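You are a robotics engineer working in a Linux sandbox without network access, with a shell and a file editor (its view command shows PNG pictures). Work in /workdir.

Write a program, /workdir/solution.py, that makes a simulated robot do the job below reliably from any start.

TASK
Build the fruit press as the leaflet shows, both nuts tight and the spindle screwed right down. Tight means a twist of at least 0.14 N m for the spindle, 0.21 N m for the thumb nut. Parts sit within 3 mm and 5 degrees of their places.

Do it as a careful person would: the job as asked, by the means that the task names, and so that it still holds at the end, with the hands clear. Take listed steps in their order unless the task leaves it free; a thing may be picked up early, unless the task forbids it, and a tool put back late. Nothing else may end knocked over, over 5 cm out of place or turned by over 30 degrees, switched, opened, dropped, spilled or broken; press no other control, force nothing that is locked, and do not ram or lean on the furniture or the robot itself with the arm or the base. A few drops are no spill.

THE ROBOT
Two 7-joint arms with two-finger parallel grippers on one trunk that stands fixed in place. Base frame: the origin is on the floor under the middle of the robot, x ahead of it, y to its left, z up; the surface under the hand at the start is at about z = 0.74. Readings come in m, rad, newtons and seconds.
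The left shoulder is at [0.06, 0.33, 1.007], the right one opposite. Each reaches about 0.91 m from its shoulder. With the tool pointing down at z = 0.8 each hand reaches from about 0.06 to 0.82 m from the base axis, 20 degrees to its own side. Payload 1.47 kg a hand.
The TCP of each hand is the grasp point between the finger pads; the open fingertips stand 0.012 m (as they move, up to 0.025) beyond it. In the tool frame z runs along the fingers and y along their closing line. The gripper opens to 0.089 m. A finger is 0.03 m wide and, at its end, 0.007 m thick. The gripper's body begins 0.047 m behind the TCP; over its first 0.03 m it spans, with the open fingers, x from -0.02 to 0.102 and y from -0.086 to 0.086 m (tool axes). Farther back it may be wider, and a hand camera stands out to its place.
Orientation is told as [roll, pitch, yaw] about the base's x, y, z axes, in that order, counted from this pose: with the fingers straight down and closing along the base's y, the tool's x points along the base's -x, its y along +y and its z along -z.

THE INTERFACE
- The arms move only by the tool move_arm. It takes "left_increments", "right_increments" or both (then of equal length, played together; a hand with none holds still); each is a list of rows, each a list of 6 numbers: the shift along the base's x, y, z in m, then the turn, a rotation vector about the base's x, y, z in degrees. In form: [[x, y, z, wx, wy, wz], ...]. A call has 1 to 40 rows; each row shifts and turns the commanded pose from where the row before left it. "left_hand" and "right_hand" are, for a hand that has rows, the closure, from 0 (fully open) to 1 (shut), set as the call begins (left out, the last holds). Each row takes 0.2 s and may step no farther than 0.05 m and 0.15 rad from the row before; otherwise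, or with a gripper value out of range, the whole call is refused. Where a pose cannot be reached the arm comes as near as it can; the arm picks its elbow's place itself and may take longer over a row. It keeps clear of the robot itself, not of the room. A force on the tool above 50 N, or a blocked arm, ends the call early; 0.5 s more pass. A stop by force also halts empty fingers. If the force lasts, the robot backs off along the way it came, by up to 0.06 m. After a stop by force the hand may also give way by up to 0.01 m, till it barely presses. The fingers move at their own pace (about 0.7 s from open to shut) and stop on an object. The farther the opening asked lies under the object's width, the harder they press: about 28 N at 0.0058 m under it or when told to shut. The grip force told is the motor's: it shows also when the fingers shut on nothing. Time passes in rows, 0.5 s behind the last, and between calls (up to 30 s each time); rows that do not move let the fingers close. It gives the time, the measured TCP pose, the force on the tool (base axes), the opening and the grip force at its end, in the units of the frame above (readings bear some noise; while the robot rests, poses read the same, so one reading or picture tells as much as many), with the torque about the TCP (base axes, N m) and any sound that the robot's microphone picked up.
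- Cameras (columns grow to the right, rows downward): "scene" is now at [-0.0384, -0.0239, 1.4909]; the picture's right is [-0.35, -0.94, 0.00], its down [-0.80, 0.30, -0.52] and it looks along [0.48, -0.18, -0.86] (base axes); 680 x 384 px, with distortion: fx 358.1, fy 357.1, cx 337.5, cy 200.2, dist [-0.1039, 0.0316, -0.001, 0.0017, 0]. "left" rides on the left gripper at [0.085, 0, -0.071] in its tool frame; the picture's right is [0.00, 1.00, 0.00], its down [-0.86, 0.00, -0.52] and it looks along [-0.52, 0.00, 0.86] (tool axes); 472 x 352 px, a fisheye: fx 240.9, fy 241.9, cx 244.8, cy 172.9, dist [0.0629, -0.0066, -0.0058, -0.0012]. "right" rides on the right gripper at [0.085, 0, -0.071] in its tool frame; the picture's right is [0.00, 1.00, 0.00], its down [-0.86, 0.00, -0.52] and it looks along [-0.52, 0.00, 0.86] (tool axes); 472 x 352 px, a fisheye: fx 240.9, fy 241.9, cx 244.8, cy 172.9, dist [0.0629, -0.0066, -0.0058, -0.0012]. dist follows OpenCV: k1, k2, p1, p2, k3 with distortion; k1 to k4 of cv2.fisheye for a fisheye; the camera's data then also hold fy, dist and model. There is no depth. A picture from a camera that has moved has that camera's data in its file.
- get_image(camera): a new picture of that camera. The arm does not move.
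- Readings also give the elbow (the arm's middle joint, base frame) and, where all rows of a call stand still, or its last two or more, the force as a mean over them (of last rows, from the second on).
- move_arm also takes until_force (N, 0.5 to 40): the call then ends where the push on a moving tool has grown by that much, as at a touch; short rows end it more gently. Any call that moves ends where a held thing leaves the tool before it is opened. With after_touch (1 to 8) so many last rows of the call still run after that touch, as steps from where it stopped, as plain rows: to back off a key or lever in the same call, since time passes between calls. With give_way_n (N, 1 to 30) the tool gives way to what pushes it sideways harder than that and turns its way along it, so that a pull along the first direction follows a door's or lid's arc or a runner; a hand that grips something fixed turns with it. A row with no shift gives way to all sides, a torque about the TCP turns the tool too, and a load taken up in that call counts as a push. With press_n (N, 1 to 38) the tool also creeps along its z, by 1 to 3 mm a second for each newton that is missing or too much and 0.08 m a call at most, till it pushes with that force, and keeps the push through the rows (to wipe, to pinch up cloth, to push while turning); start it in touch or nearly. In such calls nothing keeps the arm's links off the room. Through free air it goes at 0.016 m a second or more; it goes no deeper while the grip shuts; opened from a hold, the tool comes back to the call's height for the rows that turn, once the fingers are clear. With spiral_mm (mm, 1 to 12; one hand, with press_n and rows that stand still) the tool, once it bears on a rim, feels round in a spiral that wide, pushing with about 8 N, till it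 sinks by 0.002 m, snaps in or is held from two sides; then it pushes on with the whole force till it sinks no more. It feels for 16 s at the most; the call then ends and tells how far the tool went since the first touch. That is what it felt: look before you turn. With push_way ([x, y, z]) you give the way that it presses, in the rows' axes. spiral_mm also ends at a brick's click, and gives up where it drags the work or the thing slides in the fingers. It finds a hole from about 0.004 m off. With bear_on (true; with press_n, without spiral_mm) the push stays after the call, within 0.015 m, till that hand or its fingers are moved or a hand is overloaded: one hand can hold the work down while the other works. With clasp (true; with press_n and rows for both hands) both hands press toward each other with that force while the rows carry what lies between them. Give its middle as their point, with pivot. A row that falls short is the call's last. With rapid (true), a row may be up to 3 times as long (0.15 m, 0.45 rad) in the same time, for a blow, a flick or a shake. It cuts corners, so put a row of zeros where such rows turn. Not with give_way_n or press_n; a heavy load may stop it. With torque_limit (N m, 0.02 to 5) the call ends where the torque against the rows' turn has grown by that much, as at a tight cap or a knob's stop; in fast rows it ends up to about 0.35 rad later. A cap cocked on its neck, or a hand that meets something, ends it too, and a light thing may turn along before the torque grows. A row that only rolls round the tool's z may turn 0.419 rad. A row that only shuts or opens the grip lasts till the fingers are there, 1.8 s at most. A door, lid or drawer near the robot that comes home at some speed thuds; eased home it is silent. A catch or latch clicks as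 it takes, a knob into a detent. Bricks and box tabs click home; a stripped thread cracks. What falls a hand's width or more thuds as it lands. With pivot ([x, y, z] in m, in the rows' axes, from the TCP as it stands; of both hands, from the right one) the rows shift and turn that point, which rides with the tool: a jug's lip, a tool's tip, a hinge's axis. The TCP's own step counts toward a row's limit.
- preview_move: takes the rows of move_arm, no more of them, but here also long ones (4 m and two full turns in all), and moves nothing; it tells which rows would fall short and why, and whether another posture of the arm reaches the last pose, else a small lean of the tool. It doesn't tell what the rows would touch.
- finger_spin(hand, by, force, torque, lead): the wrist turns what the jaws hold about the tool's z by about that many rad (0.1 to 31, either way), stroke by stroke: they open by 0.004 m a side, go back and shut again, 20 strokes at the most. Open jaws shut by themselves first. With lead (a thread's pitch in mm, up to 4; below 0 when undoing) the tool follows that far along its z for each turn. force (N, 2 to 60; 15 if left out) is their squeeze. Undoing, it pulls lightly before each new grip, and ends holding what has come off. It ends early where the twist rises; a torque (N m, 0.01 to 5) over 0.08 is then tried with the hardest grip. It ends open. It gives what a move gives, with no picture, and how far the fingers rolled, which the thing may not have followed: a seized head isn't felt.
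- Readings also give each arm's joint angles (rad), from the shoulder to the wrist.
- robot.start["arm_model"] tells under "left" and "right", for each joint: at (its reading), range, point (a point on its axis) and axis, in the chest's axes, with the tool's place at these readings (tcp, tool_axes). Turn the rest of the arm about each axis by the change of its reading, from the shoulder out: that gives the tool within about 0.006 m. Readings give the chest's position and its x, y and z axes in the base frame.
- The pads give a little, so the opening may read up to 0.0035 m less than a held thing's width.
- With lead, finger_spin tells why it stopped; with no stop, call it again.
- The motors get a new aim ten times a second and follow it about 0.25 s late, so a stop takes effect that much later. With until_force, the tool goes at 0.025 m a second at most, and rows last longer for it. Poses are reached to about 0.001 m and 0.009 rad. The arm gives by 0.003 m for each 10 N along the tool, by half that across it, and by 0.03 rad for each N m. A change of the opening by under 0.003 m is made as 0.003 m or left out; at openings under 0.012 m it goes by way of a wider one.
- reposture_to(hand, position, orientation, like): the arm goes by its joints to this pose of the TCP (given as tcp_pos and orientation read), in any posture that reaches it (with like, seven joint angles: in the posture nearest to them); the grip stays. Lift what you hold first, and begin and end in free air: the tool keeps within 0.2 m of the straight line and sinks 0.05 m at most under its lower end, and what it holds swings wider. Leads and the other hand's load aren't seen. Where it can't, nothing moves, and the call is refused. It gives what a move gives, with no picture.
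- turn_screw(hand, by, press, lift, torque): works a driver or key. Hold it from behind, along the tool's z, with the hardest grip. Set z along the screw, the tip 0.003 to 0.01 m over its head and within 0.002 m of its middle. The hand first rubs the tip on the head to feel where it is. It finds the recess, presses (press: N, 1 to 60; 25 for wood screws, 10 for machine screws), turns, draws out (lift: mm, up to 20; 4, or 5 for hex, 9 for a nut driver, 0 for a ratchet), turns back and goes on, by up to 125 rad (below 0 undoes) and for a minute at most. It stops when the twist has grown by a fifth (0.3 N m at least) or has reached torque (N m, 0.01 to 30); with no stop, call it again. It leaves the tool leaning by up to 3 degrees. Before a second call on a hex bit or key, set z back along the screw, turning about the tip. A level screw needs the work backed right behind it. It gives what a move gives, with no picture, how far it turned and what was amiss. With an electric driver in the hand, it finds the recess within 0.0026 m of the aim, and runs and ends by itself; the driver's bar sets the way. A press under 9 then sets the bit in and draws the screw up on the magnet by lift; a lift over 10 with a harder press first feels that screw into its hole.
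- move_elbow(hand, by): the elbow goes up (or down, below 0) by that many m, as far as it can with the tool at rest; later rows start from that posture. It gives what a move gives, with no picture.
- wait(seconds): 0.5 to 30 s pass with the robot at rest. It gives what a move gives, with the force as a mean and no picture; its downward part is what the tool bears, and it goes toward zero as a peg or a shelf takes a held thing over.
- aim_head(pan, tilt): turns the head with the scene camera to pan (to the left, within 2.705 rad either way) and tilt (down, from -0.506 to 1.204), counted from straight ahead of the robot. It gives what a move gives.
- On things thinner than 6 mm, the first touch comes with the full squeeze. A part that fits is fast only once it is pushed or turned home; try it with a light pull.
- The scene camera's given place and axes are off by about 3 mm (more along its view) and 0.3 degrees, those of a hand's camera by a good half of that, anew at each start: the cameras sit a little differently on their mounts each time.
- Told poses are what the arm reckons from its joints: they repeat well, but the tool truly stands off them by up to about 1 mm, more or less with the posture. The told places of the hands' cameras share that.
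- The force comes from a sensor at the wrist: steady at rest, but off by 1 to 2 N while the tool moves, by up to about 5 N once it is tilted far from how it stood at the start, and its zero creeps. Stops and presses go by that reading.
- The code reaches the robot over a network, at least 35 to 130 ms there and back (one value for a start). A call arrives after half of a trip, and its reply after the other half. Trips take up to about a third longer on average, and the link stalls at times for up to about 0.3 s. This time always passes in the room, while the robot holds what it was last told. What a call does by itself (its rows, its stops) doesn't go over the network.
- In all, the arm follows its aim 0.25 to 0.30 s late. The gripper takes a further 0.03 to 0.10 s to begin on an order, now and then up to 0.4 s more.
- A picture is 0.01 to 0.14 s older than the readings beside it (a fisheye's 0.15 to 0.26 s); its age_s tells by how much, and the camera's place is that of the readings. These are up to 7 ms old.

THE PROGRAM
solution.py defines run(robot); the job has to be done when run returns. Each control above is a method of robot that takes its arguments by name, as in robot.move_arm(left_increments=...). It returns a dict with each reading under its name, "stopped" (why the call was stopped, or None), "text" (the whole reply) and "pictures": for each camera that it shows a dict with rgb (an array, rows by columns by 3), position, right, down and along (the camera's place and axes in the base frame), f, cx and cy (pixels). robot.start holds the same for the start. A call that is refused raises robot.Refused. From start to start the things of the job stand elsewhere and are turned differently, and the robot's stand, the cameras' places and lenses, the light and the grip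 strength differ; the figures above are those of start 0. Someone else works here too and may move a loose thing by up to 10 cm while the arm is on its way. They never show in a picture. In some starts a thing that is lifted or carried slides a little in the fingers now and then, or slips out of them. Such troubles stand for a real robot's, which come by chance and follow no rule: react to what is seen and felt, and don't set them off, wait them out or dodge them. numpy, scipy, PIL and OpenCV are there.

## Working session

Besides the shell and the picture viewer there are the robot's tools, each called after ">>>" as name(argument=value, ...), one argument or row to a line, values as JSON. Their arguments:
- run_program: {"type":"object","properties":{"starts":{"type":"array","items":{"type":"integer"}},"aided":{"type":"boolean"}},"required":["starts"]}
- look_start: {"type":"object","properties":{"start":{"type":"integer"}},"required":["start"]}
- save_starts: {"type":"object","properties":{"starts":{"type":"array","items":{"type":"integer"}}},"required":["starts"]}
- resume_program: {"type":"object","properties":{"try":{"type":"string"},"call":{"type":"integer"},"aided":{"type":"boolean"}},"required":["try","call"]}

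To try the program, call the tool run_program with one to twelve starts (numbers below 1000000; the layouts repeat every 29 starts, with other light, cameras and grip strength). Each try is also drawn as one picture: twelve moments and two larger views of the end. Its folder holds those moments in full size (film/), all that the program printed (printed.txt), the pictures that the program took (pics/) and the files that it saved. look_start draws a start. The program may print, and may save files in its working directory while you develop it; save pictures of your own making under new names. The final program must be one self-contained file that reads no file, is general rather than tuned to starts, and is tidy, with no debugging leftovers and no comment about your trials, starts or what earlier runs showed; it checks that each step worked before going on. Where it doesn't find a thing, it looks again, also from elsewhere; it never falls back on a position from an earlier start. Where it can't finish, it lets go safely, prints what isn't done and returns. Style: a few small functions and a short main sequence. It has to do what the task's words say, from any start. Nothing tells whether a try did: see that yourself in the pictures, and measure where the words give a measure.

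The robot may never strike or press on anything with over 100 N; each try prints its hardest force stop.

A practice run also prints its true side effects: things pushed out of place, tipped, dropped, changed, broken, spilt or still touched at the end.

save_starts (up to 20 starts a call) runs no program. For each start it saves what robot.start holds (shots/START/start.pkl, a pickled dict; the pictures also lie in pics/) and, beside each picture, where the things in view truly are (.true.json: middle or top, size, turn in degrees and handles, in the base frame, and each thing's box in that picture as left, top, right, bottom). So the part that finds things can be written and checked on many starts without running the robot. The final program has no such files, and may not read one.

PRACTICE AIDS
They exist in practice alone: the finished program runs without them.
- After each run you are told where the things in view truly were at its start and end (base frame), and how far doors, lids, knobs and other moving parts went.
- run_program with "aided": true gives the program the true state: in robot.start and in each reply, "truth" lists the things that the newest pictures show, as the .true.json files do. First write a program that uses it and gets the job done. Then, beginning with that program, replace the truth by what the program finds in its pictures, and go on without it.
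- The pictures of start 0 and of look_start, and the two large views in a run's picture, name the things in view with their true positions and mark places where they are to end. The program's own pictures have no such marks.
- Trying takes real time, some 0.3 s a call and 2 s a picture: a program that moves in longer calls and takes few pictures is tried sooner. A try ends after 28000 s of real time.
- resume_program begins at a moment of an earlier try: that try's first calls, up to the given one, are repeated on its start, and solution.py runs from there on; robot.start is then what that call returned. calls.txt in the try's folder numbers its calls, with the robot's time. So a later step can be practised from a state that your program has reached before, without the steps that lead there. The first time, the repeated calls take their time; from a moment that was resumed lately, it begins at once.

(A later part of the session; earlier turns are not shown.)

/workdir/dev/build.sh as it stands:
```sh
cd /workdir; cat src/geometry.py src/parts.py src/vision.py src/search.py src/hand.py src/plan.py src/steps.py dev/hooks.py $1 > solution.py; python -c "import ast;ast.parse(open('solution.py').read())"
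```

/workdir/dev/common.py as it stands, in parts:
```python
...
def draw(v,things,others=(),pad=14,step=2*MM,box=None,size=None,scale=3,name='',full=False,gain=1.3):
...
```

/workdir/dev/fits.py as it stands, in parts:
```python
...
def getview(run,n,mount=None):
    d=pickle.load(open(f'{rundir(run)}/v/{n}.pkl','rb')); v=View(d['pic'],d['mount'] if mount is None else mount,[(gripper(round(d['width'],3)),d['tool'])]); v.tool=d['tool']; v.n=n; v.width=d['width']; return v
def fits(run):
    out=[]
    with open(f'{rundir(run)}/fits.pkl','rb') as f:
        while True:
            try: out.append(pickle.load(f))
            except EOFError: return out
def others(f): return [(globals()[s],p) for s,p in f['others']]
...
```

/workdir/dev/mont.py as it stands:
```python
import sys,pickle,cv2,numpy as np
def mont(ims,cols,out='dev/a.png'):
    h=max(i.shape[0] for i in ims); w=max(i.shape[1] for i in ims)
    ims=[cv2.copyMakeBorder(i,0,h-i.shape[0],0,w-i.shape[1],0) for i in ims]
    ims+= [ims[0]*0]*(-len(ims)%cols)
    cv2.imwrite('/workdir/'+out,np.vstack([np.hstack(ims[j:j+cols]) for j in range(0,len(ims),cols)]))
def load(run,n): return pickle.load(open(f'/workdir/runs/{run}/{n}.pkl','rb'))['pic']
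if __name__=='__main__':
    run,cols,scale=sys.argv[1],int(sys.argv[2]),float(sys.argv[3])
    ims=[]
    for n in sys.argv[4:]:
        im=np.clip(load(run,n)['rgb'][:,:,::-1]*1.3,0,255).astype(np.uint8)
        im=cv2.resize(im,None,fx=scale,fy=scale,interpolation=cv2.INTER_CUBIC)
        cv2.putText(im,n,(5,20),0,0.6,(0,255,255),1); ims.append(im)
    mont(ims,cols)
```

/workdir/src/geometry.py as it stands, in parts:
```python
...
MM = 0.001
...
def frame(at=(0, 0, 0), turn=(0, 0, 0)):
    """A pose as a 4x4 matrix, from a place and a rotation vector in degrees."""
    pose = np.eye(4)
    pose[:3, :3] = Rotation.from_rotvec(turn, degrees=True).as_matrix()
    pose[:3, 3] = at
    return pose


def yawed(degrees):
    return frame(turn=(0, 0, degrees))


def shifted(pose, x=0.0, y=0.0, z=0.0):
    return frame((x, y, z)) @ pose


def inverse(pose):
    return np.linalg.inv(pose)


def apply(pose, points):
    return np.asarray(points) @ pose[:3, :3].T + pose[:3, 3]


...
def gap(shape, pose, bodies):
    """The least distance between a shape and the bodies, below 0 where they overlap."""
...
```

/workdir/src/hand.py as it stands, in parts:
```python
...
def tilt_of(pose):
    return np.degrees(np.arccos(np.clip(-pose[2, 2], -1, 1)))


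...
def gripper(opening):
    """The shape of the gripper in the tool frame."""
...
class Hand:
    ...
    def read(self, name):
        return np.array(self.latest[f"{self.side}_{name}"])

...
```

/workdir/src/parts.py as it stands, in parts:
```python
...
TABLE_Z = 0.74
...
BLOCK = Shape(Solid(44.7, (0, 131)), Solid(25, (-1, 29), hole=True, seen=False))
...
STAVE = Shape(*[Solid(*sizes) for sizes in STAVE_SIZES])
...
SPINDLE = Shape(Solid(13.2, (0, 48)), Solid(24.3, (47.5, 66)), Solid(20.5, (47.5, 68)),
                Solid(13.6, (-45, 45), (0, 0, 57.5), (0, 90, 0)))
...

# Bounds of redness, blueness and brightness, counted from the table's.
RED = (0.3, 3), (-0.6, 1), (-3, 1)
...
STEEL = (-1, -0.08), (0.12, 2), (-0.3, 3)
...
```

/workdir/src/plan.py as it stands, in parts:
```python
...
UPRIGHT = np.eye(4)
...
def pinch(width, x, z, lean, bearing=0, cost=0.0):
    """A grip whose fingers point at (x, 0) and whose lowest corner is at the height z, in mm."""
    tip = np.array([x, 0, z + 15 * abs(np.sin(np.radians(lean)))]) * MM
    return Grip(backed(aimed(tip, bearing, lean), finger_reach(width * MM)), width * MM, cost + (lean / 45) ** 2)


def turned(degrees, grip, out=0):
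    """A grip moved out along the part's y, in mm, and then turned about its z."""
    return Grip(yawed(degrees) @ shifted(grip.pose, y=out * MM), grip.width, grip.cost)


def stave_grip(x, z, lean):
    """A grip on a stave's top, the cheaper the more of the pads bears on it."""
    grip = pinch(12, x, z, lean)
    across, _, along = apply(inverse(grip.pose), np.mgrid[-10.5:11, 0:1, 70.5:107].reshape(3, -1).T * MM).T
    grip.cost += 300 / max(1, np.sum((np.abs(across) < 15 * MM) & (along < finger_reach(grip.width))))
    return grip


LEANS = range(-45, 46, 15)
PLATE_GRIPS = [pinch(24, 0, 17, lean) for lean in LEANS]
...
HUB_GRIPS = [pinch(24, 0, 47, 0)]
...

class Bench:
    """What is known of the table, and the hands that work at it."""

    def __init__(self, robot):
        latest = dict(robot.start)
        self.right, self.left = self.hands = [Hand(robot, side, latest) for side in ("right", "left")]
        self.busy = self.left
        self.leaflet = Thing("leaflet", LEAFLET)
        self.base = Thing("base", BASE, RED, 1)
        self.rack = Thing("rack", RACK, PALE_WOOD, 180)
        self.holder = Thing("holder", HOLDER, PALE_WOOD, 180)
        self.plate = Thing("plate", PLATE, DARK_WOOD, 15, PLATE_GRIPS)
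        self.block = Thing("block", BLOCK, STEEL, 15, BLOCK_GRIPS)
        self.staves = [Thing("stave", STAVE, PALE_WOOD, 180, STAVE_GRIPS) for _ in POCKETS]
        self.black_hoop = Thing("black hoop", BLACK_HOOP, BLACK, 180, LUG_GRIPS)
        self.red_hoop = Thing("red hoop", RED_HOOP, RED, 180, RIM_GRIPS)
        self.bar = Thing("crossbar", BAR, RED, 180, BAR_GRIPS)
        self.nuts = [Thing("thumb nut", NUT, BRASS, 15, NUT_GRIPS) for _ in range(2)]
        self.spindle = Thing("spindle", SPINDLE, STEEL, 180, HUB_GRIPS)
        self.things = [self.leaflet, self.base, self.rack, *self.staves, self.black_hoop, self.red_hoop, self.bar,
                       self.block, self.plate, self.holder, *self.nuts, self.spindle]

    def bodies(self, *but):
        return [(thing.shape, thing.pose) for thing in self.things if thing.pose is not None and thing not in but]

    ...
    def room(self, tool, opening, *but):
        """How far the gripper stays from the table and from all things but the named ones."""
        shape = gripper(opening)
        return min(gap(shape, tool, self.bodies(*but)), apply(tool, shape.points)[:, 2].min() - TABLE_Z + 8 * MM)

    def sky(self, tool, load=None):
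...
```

>>> resume_program(
  try="009_start0",
  call=57,
  aided=true,
)

```text
start 0: the program ran to its end; ended at 252 s after 128 calls; force stops 0; side effects: none; picture: runs/018_start0/film.png
truly, at the start (base frame, m): stave middle [0.476, 0.187, 0.801], turned -78.0 degrees; stave middle [0.554, 0.168, 0.801], turned -78.0 degrees; stave middle [0.497, 0.087, 0.801], turned -78.0 degrees; stave middle [0.568, 0.101, 0.801], turned -78.0 degrees; stave middle [0.54, 0.234, 0.801], turned -78.0 degrees; stave middle [0.49, 0.12, 0.801], turned -78.0 degrees; stave middle [0.574, 0.068, 0.801], turned -78.0 degrees; stave middle [0.504, 0.053, 0.801], turned -78.0 degrees; stave middle [0.547, 0.201, 0.801], turned -78.0 degrees; stave middle [0.47, 0.22, 0.801], turned -78.0 degrees; stave middle [0.561, 0.135, 0.801], turned -78.0 degrees; stave middle [0.483, 0.153, 0.801], turned -78.0 degrees; black hoop middle [0.301, 0.11, 0.749], turned -82.0 degrees; red top hoop middle [0.475, -0.402, 0.75], turned -84.0 degrees; pressing plate middle [0.332, -0.646, 0.761], turned -139.0 degrees; pressing block middle [0.476, -0.551, 0.806], turned 106.0 degrees
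truly, at the end (base frame, m): stave middle [0.476, 0.187, 0.801], turned -78.0 degrees; stave middle [0.554, 0.168, 0.801], turned -78.0 degrees; stave middle [0.497, 0.087, 0.801], turned -78.0 degrees; stave middle [0.568, 0.101, 0.801], turned -78.0 degrees; stave middle [0.54, 0.234, 0.801], turned -78.0 degrees; stave middle [0.49, 0.12, 0.801], turned -78.0 degrees; stave middle [0.574, 0.068, 0.801], turned -78.0 degrees; stave middle [0.504, 0.053, 0.801], turned -78.0 degrees; stave middle [0.547, 0.201, 0.801], turned -78.0 degrees; stave middle [0.47, 0.22, 0.801], turned -78.0 degrees; stave middle [0.561, 0.135, 0.801], turned -78.0 degrees; stave middle [0.483, 0.153, 0.801], turned -78.0 degrees; black hoop middle [0.301, 0.11, 0.749], turned -82.0 degrees; red top hoop middle [0.475, -0.402, 0.75], turned -84.0 degrees; pressing plate middle [0.416, -0.12, 0.795], turned -108.0 degrees; pressing block middle [0.416, -0.12, 0.854], turned 136.0 degrees
  59   109s found crossbar 1.05 0.81 [ 248.8 -138.2  740. ] 106.30
  59   109s PLAN crossbar [  0.   0. 184.] r x0 z3 lean15 c0.1 tw50/58 st0.24
  61   113s hover crossbar 0.65 [1.22 2.95 0.  ] [0.   0.   0.11]
  67   120s gripped 0.58 32.10 [-0.4 -0.4  0.1]
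  72   126s in hand crossbar 0.92 foot [-1.12  1.36 -1.33] [0.19 0.45 0.14]
  75   129s base 0.81 [-0.05 -0.83 -0.06] [ 0.  0. -0.]
  77   132s mouth [0. 0.] [ 0.48  0.02 28.9 ] [ 0.   0.4 -3.2] [ 0.08  0.01 -0.01]
  82   134s in hand crossbar 0.88 foot [-0.64  0.32  0.05] [-0.16  0.02 -0.01]
  85   136s base 0.78 [ 0.23 -0.77  0.15] [0. 0. 0.]
  87   140s mouth [0. 0.] [-0.22 -0.16 24.54] [ 0.1 -0.1 -3. ] [ 0.04  0.02 -0.01]
  88   143s touch [ 0.18  0.24 -0.16] [-0.1  0.2 -2.7] [-0.02  0.03 -0.05] [ 0.09 -0.3   1.3 ]
  92   145s placed 0.92 [-0.08 -0.37 -0.58] [-0.32  0.31 -0.06]
  92   145s SAVED bar
  98   155s found holder 1.27 0.63 [ 336.  -358.8  740. ] 117.81
  98   155s found spindle 0.59 0.61 [ 225.3 -333.6  746.3] -111.21
  98   155s PLAN r x-0 z16 lean-55 c1.5 tw-10/76 st0.25
 100   160s hover spindle 0.41 [ 0.92  0.31 -0.09] [-0.97  0.16 -0.2 ]
 106   168s gripped 0.57 13.50 [0.1 0.8 1.3]
 108   171s SAVED spindle
 112   177s in hand spindle 0.55 foot [-0.81 -3.74  2.6 ] [-4.34 -0.69  0.91]
 114   178s bar 0.75 [ 0.24  0.18 -0.09]
 119   185s touch 0 0 [ 0.11 -0.33 -1.64] [ 0.1 -0.8 -0.6]
 125   191s touch 1.50 0 [-0.29  0.07 -1.84] [-0.5 -0.5 -0.4]
 131   196s touch 3 0 [ 0.41 -0.14  2.36] [ 0.3 -0.7  0.1]
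 137   202s touch -1.50 0 [ 0.41 -0.23 -1.84] [ 0.5 -0.7  0. ]
 143   208s touch -3 0 [-0.29 -0.22  1.96] [ 0.2 -0.3 -0.5]
 149   214s touch 0 1.50 [ 0.01 -0.63 -1.34] [ 0.  -0.9 -4.5]
 155   219s touch 0 3 [ 0.71 -0.63  0.26] [ 0.3 -0.9 -1.5]
 161   225s touch 0 -1.50 [-0.5   0.07  2.06] [ 0.4 -0.3 -0.8]
 167   231s touch 0 -3 [0.2  0.07 2.46] [ 0.2 -0.5 -0.2]
 173   237s touch 0 0 [ 0.11  0.37 -0.94] [ 0.5 -0.7 -4.4]
 174   237s [np.float64(0.5), np.float64(0.7), np.float64(1.0), inf, inf, inf, inf, np.float64(1.2), np.float64(1.0), np.float64(0.6), np.float64(0.5), np.float64(0.5), np.float64(0.5), np.float64(0.5), np.float64(0.5), np.float64(0.5), np.float64(0.6), np.float64(0.6)]
 175   241s arc 0 [-0.15 -0.99  0.05] [ 0.5 -0.6 -1.4] [0.03 0.04 0.08]
 185   252s stands 0.66 [ 0.48 -0.54 -2.09] [ 0.62 -1.34  8.45]
 185   252s SAVED stands
```

```bash
cd /workdir && python - <<'EOF'
import sys; sys.path.insert(0,'/workdir/dev')
from fits import *
F=fits('018'); ims=[]
for f in F:
    if f['shape']=='SPINDLE' and f['views'][0]>=100:
        for n in f['views'][:3]:
            v=getview('018',n,f['mount']); ims.append(draw(v,[(globals()[f['shape']],f['pose'])],others(f),size=360,pad=25,step=4*MM,name=f"{n} {f['match']:.2f}",gain=1.5))
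ims+=[draw(getview('018',n),[],size=360,box=(150,90,340,280),gain=1.5,name=str(n)) for n in (108,114,120,174,176,179,162)]
mont(ims,4)
EOF
grep -E "^(17[3-9]) " runs/018_start0/trace.txt | cut -c1-200
```

```text
173 236.6 move_arm {'right_increments': 9, 'until_force': 3} -> [0.4149, -0.1404, 0.9762] F[0.5, -0.7, -4.4] M[-0.02, 0.03, 0.06] w0.0135 q[0.922, -0.387, -0.841, 2.548, 0.949, 0.977, -2.053] stopped 
174 236.6 get_image {'camera': 'right'} -> None FNone MNone wNone qNone  [('taken', '')]
175 241.1 move_arm {'right_increments': 19} -> [0.4045, -0.1394, 0.9773] F[0.5, -0.6, -1.4] M[0.03, 0.04, 0.08] w0.0135 q[0.853, -0.703, -0.469, 2.857, 1.337, 0.297, -1.874]  [("right joints allow a t
176 241.1 get_image {'camera': 'right'} -> None FNone MNone wNone qNone  [('taken', '')]
177 242.2 move_arm {'right_increments': 1, 'right_hand': 0.6846846846846847} -> [0.4047, -0.1395, 0.9774] F[0.4, -0.5, -0.3] M[0.06, 0.01, 0.07] w0.0279 q[0.853, -0.702, -0.469, 2.857, 1.337, 0.297, -
178 243.4 move_arm {'right_increments': 3, 'rapid': False} -> [0.3837, -0.1762, 1.0033] F[0.4, -0.5, -0.2] M[0.05, 0.03, 0.08] w0.0279 q[0.553, -0.904, -0.37, 2.948, 0.997, 0.492, -1.592]  [("right jo
179 243.4 get_image {'camera': 'right'} -> None FNone MNone wNone qNone  [('taken', '')]
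```

View /workdir/dev/a.png

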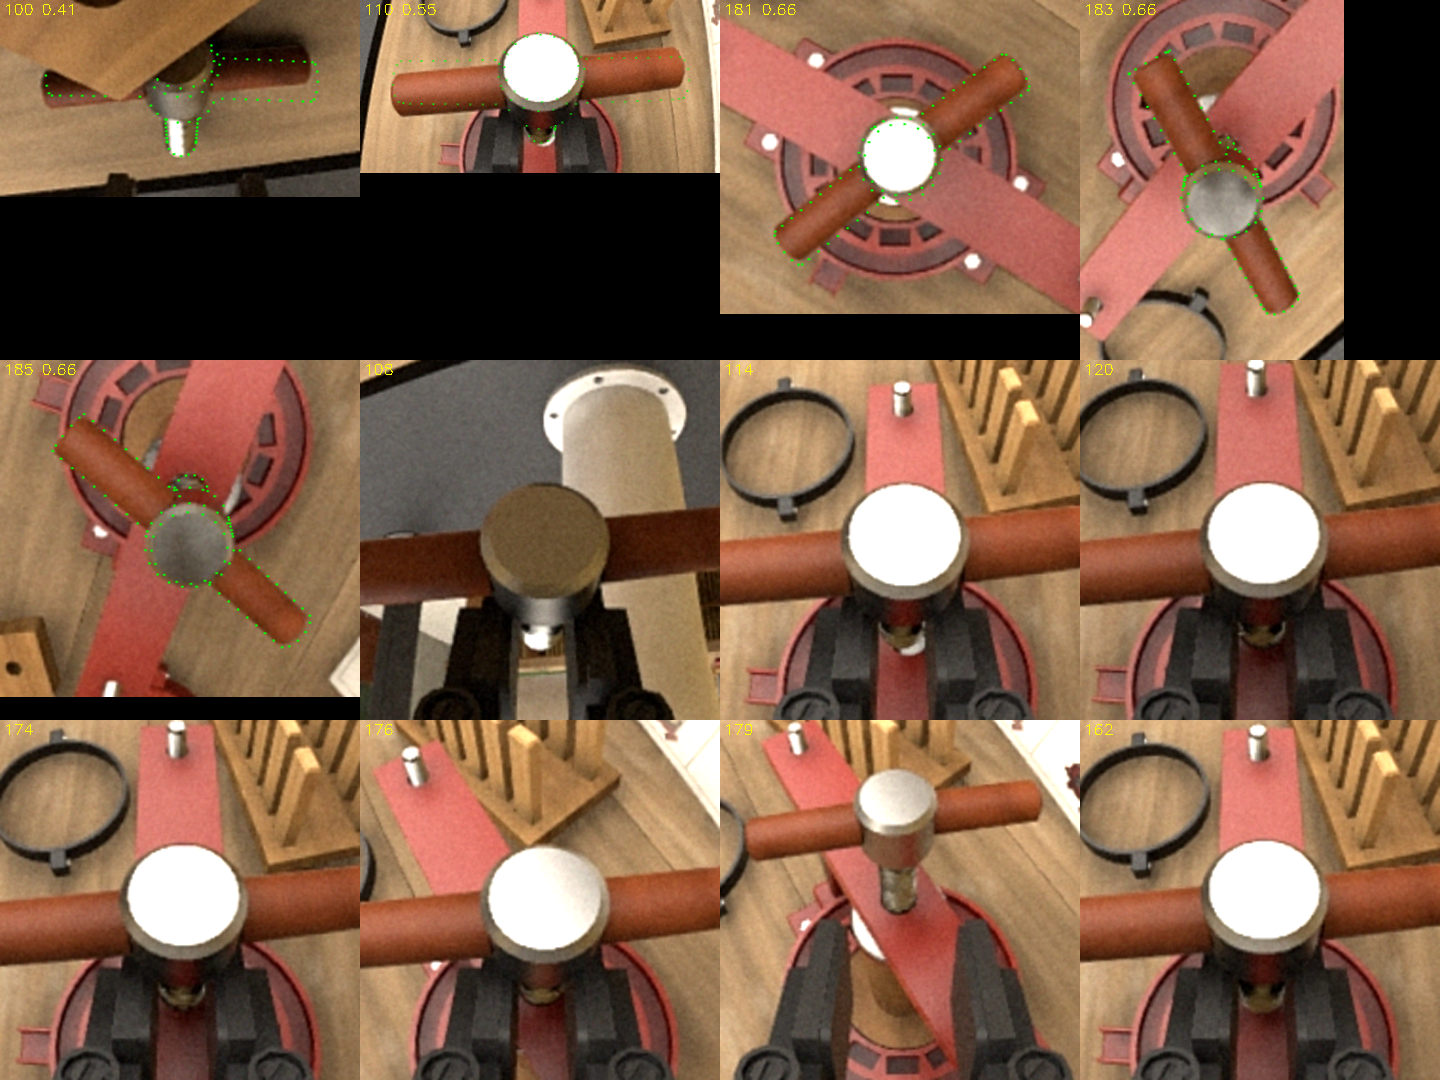

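```bash
cd /workdir && cp -r src dev/src_bak1 && python - <<'EOF'
p=open('src/parts.py').read()
p=p.replace('''# Bounds of redness''','''LYING_BLOCK = [frame((0, 0, 22.4 * MM), (90, 0, 0)) @ frame((0, 0, -65 * MM))]
LYING_STAVE = [frame((0, 0, z * MM), (90, 0, 0)) @ frame((0, 0, -55 * MM), (0, 0, roll)) for z, roll in ((6, 0), (11, 90))]
LYING_SPINDLE = [frame((0, 0, 12.5 * MM), (-84, 0, 0)) @ frame((0, 0, -58 * MM), (0, 0, roll)) for roll in (-6, 6)]

# Bounds of redness''')
open('src/parts.py','w').write(p)

p=open('src/plan.py').read()
i=p.index("LEANS = range"); j=p.index("class Bench:")
p=p[:i]+'''def flat_grips(width, height, z, turn, cost=0.0):
    """Slanting grips for a part that lies on its side, its axis at a height, and is to be stood up."""
    return [turned(turn, pinch(width, 15 * np.cos(np.radians(lean)) - height + 1.7, z, side * lean, 90 + 90 * side, cost))
            for lean in (35, 45, 55) for side in (-1, 1)]


LEANS = range(-45, 46, 15)
PLATE_GRIPS = [pinch(24, 0, 17, lean) for lean in LEANS]
BLOCK_GRIPS = [pinch(44, -lean / 5, 100, lean) for lean in LEANS]
STAVE_GRIPS = [stave_grip(x - lean / 4.5, z - abs(lean) / 20, lean) for lean in LEANS for x in range(-8, 9, 4) for z in (99, 93, 87)]
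STAVE_GRIPS += flat_grips(12, 11, 80, 0, 5) + flat_grips(22, 6, 80, 90, 5)
LUG_GRIPS = [pinch(14, 83 - lean / 10, 1.5, side * lean, 90 - 90 * side, (lean / 20) ** 2) for lean in range(5, 31, 5) for side in (-1, 1)]
RIM_GRIPS = [turned(angle, pinch(18.3, -lean / 4, 9 - abs(lean) / 5, lean, bearing), 57)
             for angle in range(0, 180, 30) for lean in range(-30, 31, 15) for bearing in (0, 180)]
WALL_GRIPS = [turned(angle, pinch(4, -lean / 4, 3, lean, bearing, 3), 64.5)
              for angle in (0, 45, 135) for lean in range(-30, 31, 15) for bearing in (0, 180)]
BAR_GRIPS = [pinch(32, x, 3, lean, cost=abs(x) / 30) for x in (-50, -25, 0, 25, 50) for lean in LEANS]
NUT_GRIPS = [pinch(29.5, 0, 4 - abs(lean) / 20, lean, cost=abs(lean) / 15) for lean in LEANS]
SPINDLE_GRIPS = [pinch(24, 0, 47, 0), *flat_grips(13.5, 9.4, 15.5, 90, 1)]


@dataclasses.dataclass(eq=False)
class Thing:
    """Something on the table. It looks the same turned by `period` degrees about its z, and may rest in several ways."""
    name: str
    shape: Shape
    colour: tuple = None
    period: int = 360
    grips: list = ()
    rests: list = (UPRIGHT,)
    pose: np.ndarray = None

    @property
    def middle(self):
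        return frame((self.shape.low + self.shape.high) / 2)

    @property
    def twins(self):
        flips = [UPRIGHT, self.middle @ frame(turn=(180, 0, 0)) @ inverse(self.middle)][:1 + (self.shape is STAVE)]
        return [yawed(angle) @ flip for angle in range(0, 360, self.period) for flip in flips]


@dataclasses.dataclass
class Seat:
    """Poses for a part in the frame of an anchor, and how far it slides down into them."""
    anchor: Thing
    places: list
    depth: float


'''+p[j:]
p=p.replace('Thing("block", BLOCK, STEEL, 15, BLOCK_GRIPS)','Thing("block", BLOCK, STEEL, 15, BLOCK_GRIPS, [UPRIGHT, *LYING_BLOCK])')
p=p.replace('180, STAVE_GRIPS) for','180, STAVE_GRIPS, [UPRIGHT, *LYING_STAVE]) for')
p=p.replace('180, LUG_GRIPS)','180, LUG_GRIPS + WALL_GRIPS)')
p=p.replace('Thing("spindle", SPINDLE, STEEL, 180, HUB_GRIPS)','Thing("spindle", SPINDLE, STEEL, 180, SPINDLE_GRIPS, [shifted(UPRIGHT, z=4 * MM), *LYING_SPINDLE])')
p=p.replace('''        shape = gripper(opening)
        return min(gap(shape, tool, self.bodies(*but)), apply(tool, shape.points)[:, 2].min() - TABLE_Z + 8 * MM)
''','''        shape = gripper(opening)
        return min(gap(shape, tool, self.bodies(*but)), 8 * (apply(tool, shape.points)[:, 2].min() - TABLE_Z))
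''')
open('src/plan.py','w').write(p)
EOF
python - <<'EOF'
import sys; sys.path.insert(0,'/workdir/dev')
from common import *
for name,shape,rests,grips,th in (('sp',SPINDLE,LYING_SPINDLE,SPINDLE_GRIPS[1:],Thing('',SPINDLE,None,180)),('st',STAVE,LYING_STAVE,STAVE_GRIPS[-12:],Thing('',STAVE,None,180))):
  for r in rests:
    T=frame((0,0,TABLE_Z))@r; print(name,'low',(apply(T,shape.points)[:,2].min()-TABLE_Z)*1000)
    for g in grips:
        o=[(round(tilt_of(T@tw@g.pose)),round((apply(T@tw@g.pose,gripper(round(g.width,3)).points)[:,2].min()-TABLE_Z)*1000,1),round(gap(gripper(g.wide),T@tw@g.pose,[(shape,T)])*1000,1)) for tw in th.twins if tilt_of(T@tw@g.pose)<65]
        print('   ',[tuple(map(float,x)) for x in o[:1]],len(o),end='')
    print()
EOF
```

```text
Traceback (most recent call last):
  File "<stdin>", line 5, in <module>
  File "/workdir/src/geometry.py", line 39, in apply
    return np.asarray(points) @ pose[:3, :3].T + pose[:3, 3]
                                ~~~~^^^^^^^^
IndexError: too many indices for array: array is 1-dimensional, but 2 were indexed
```

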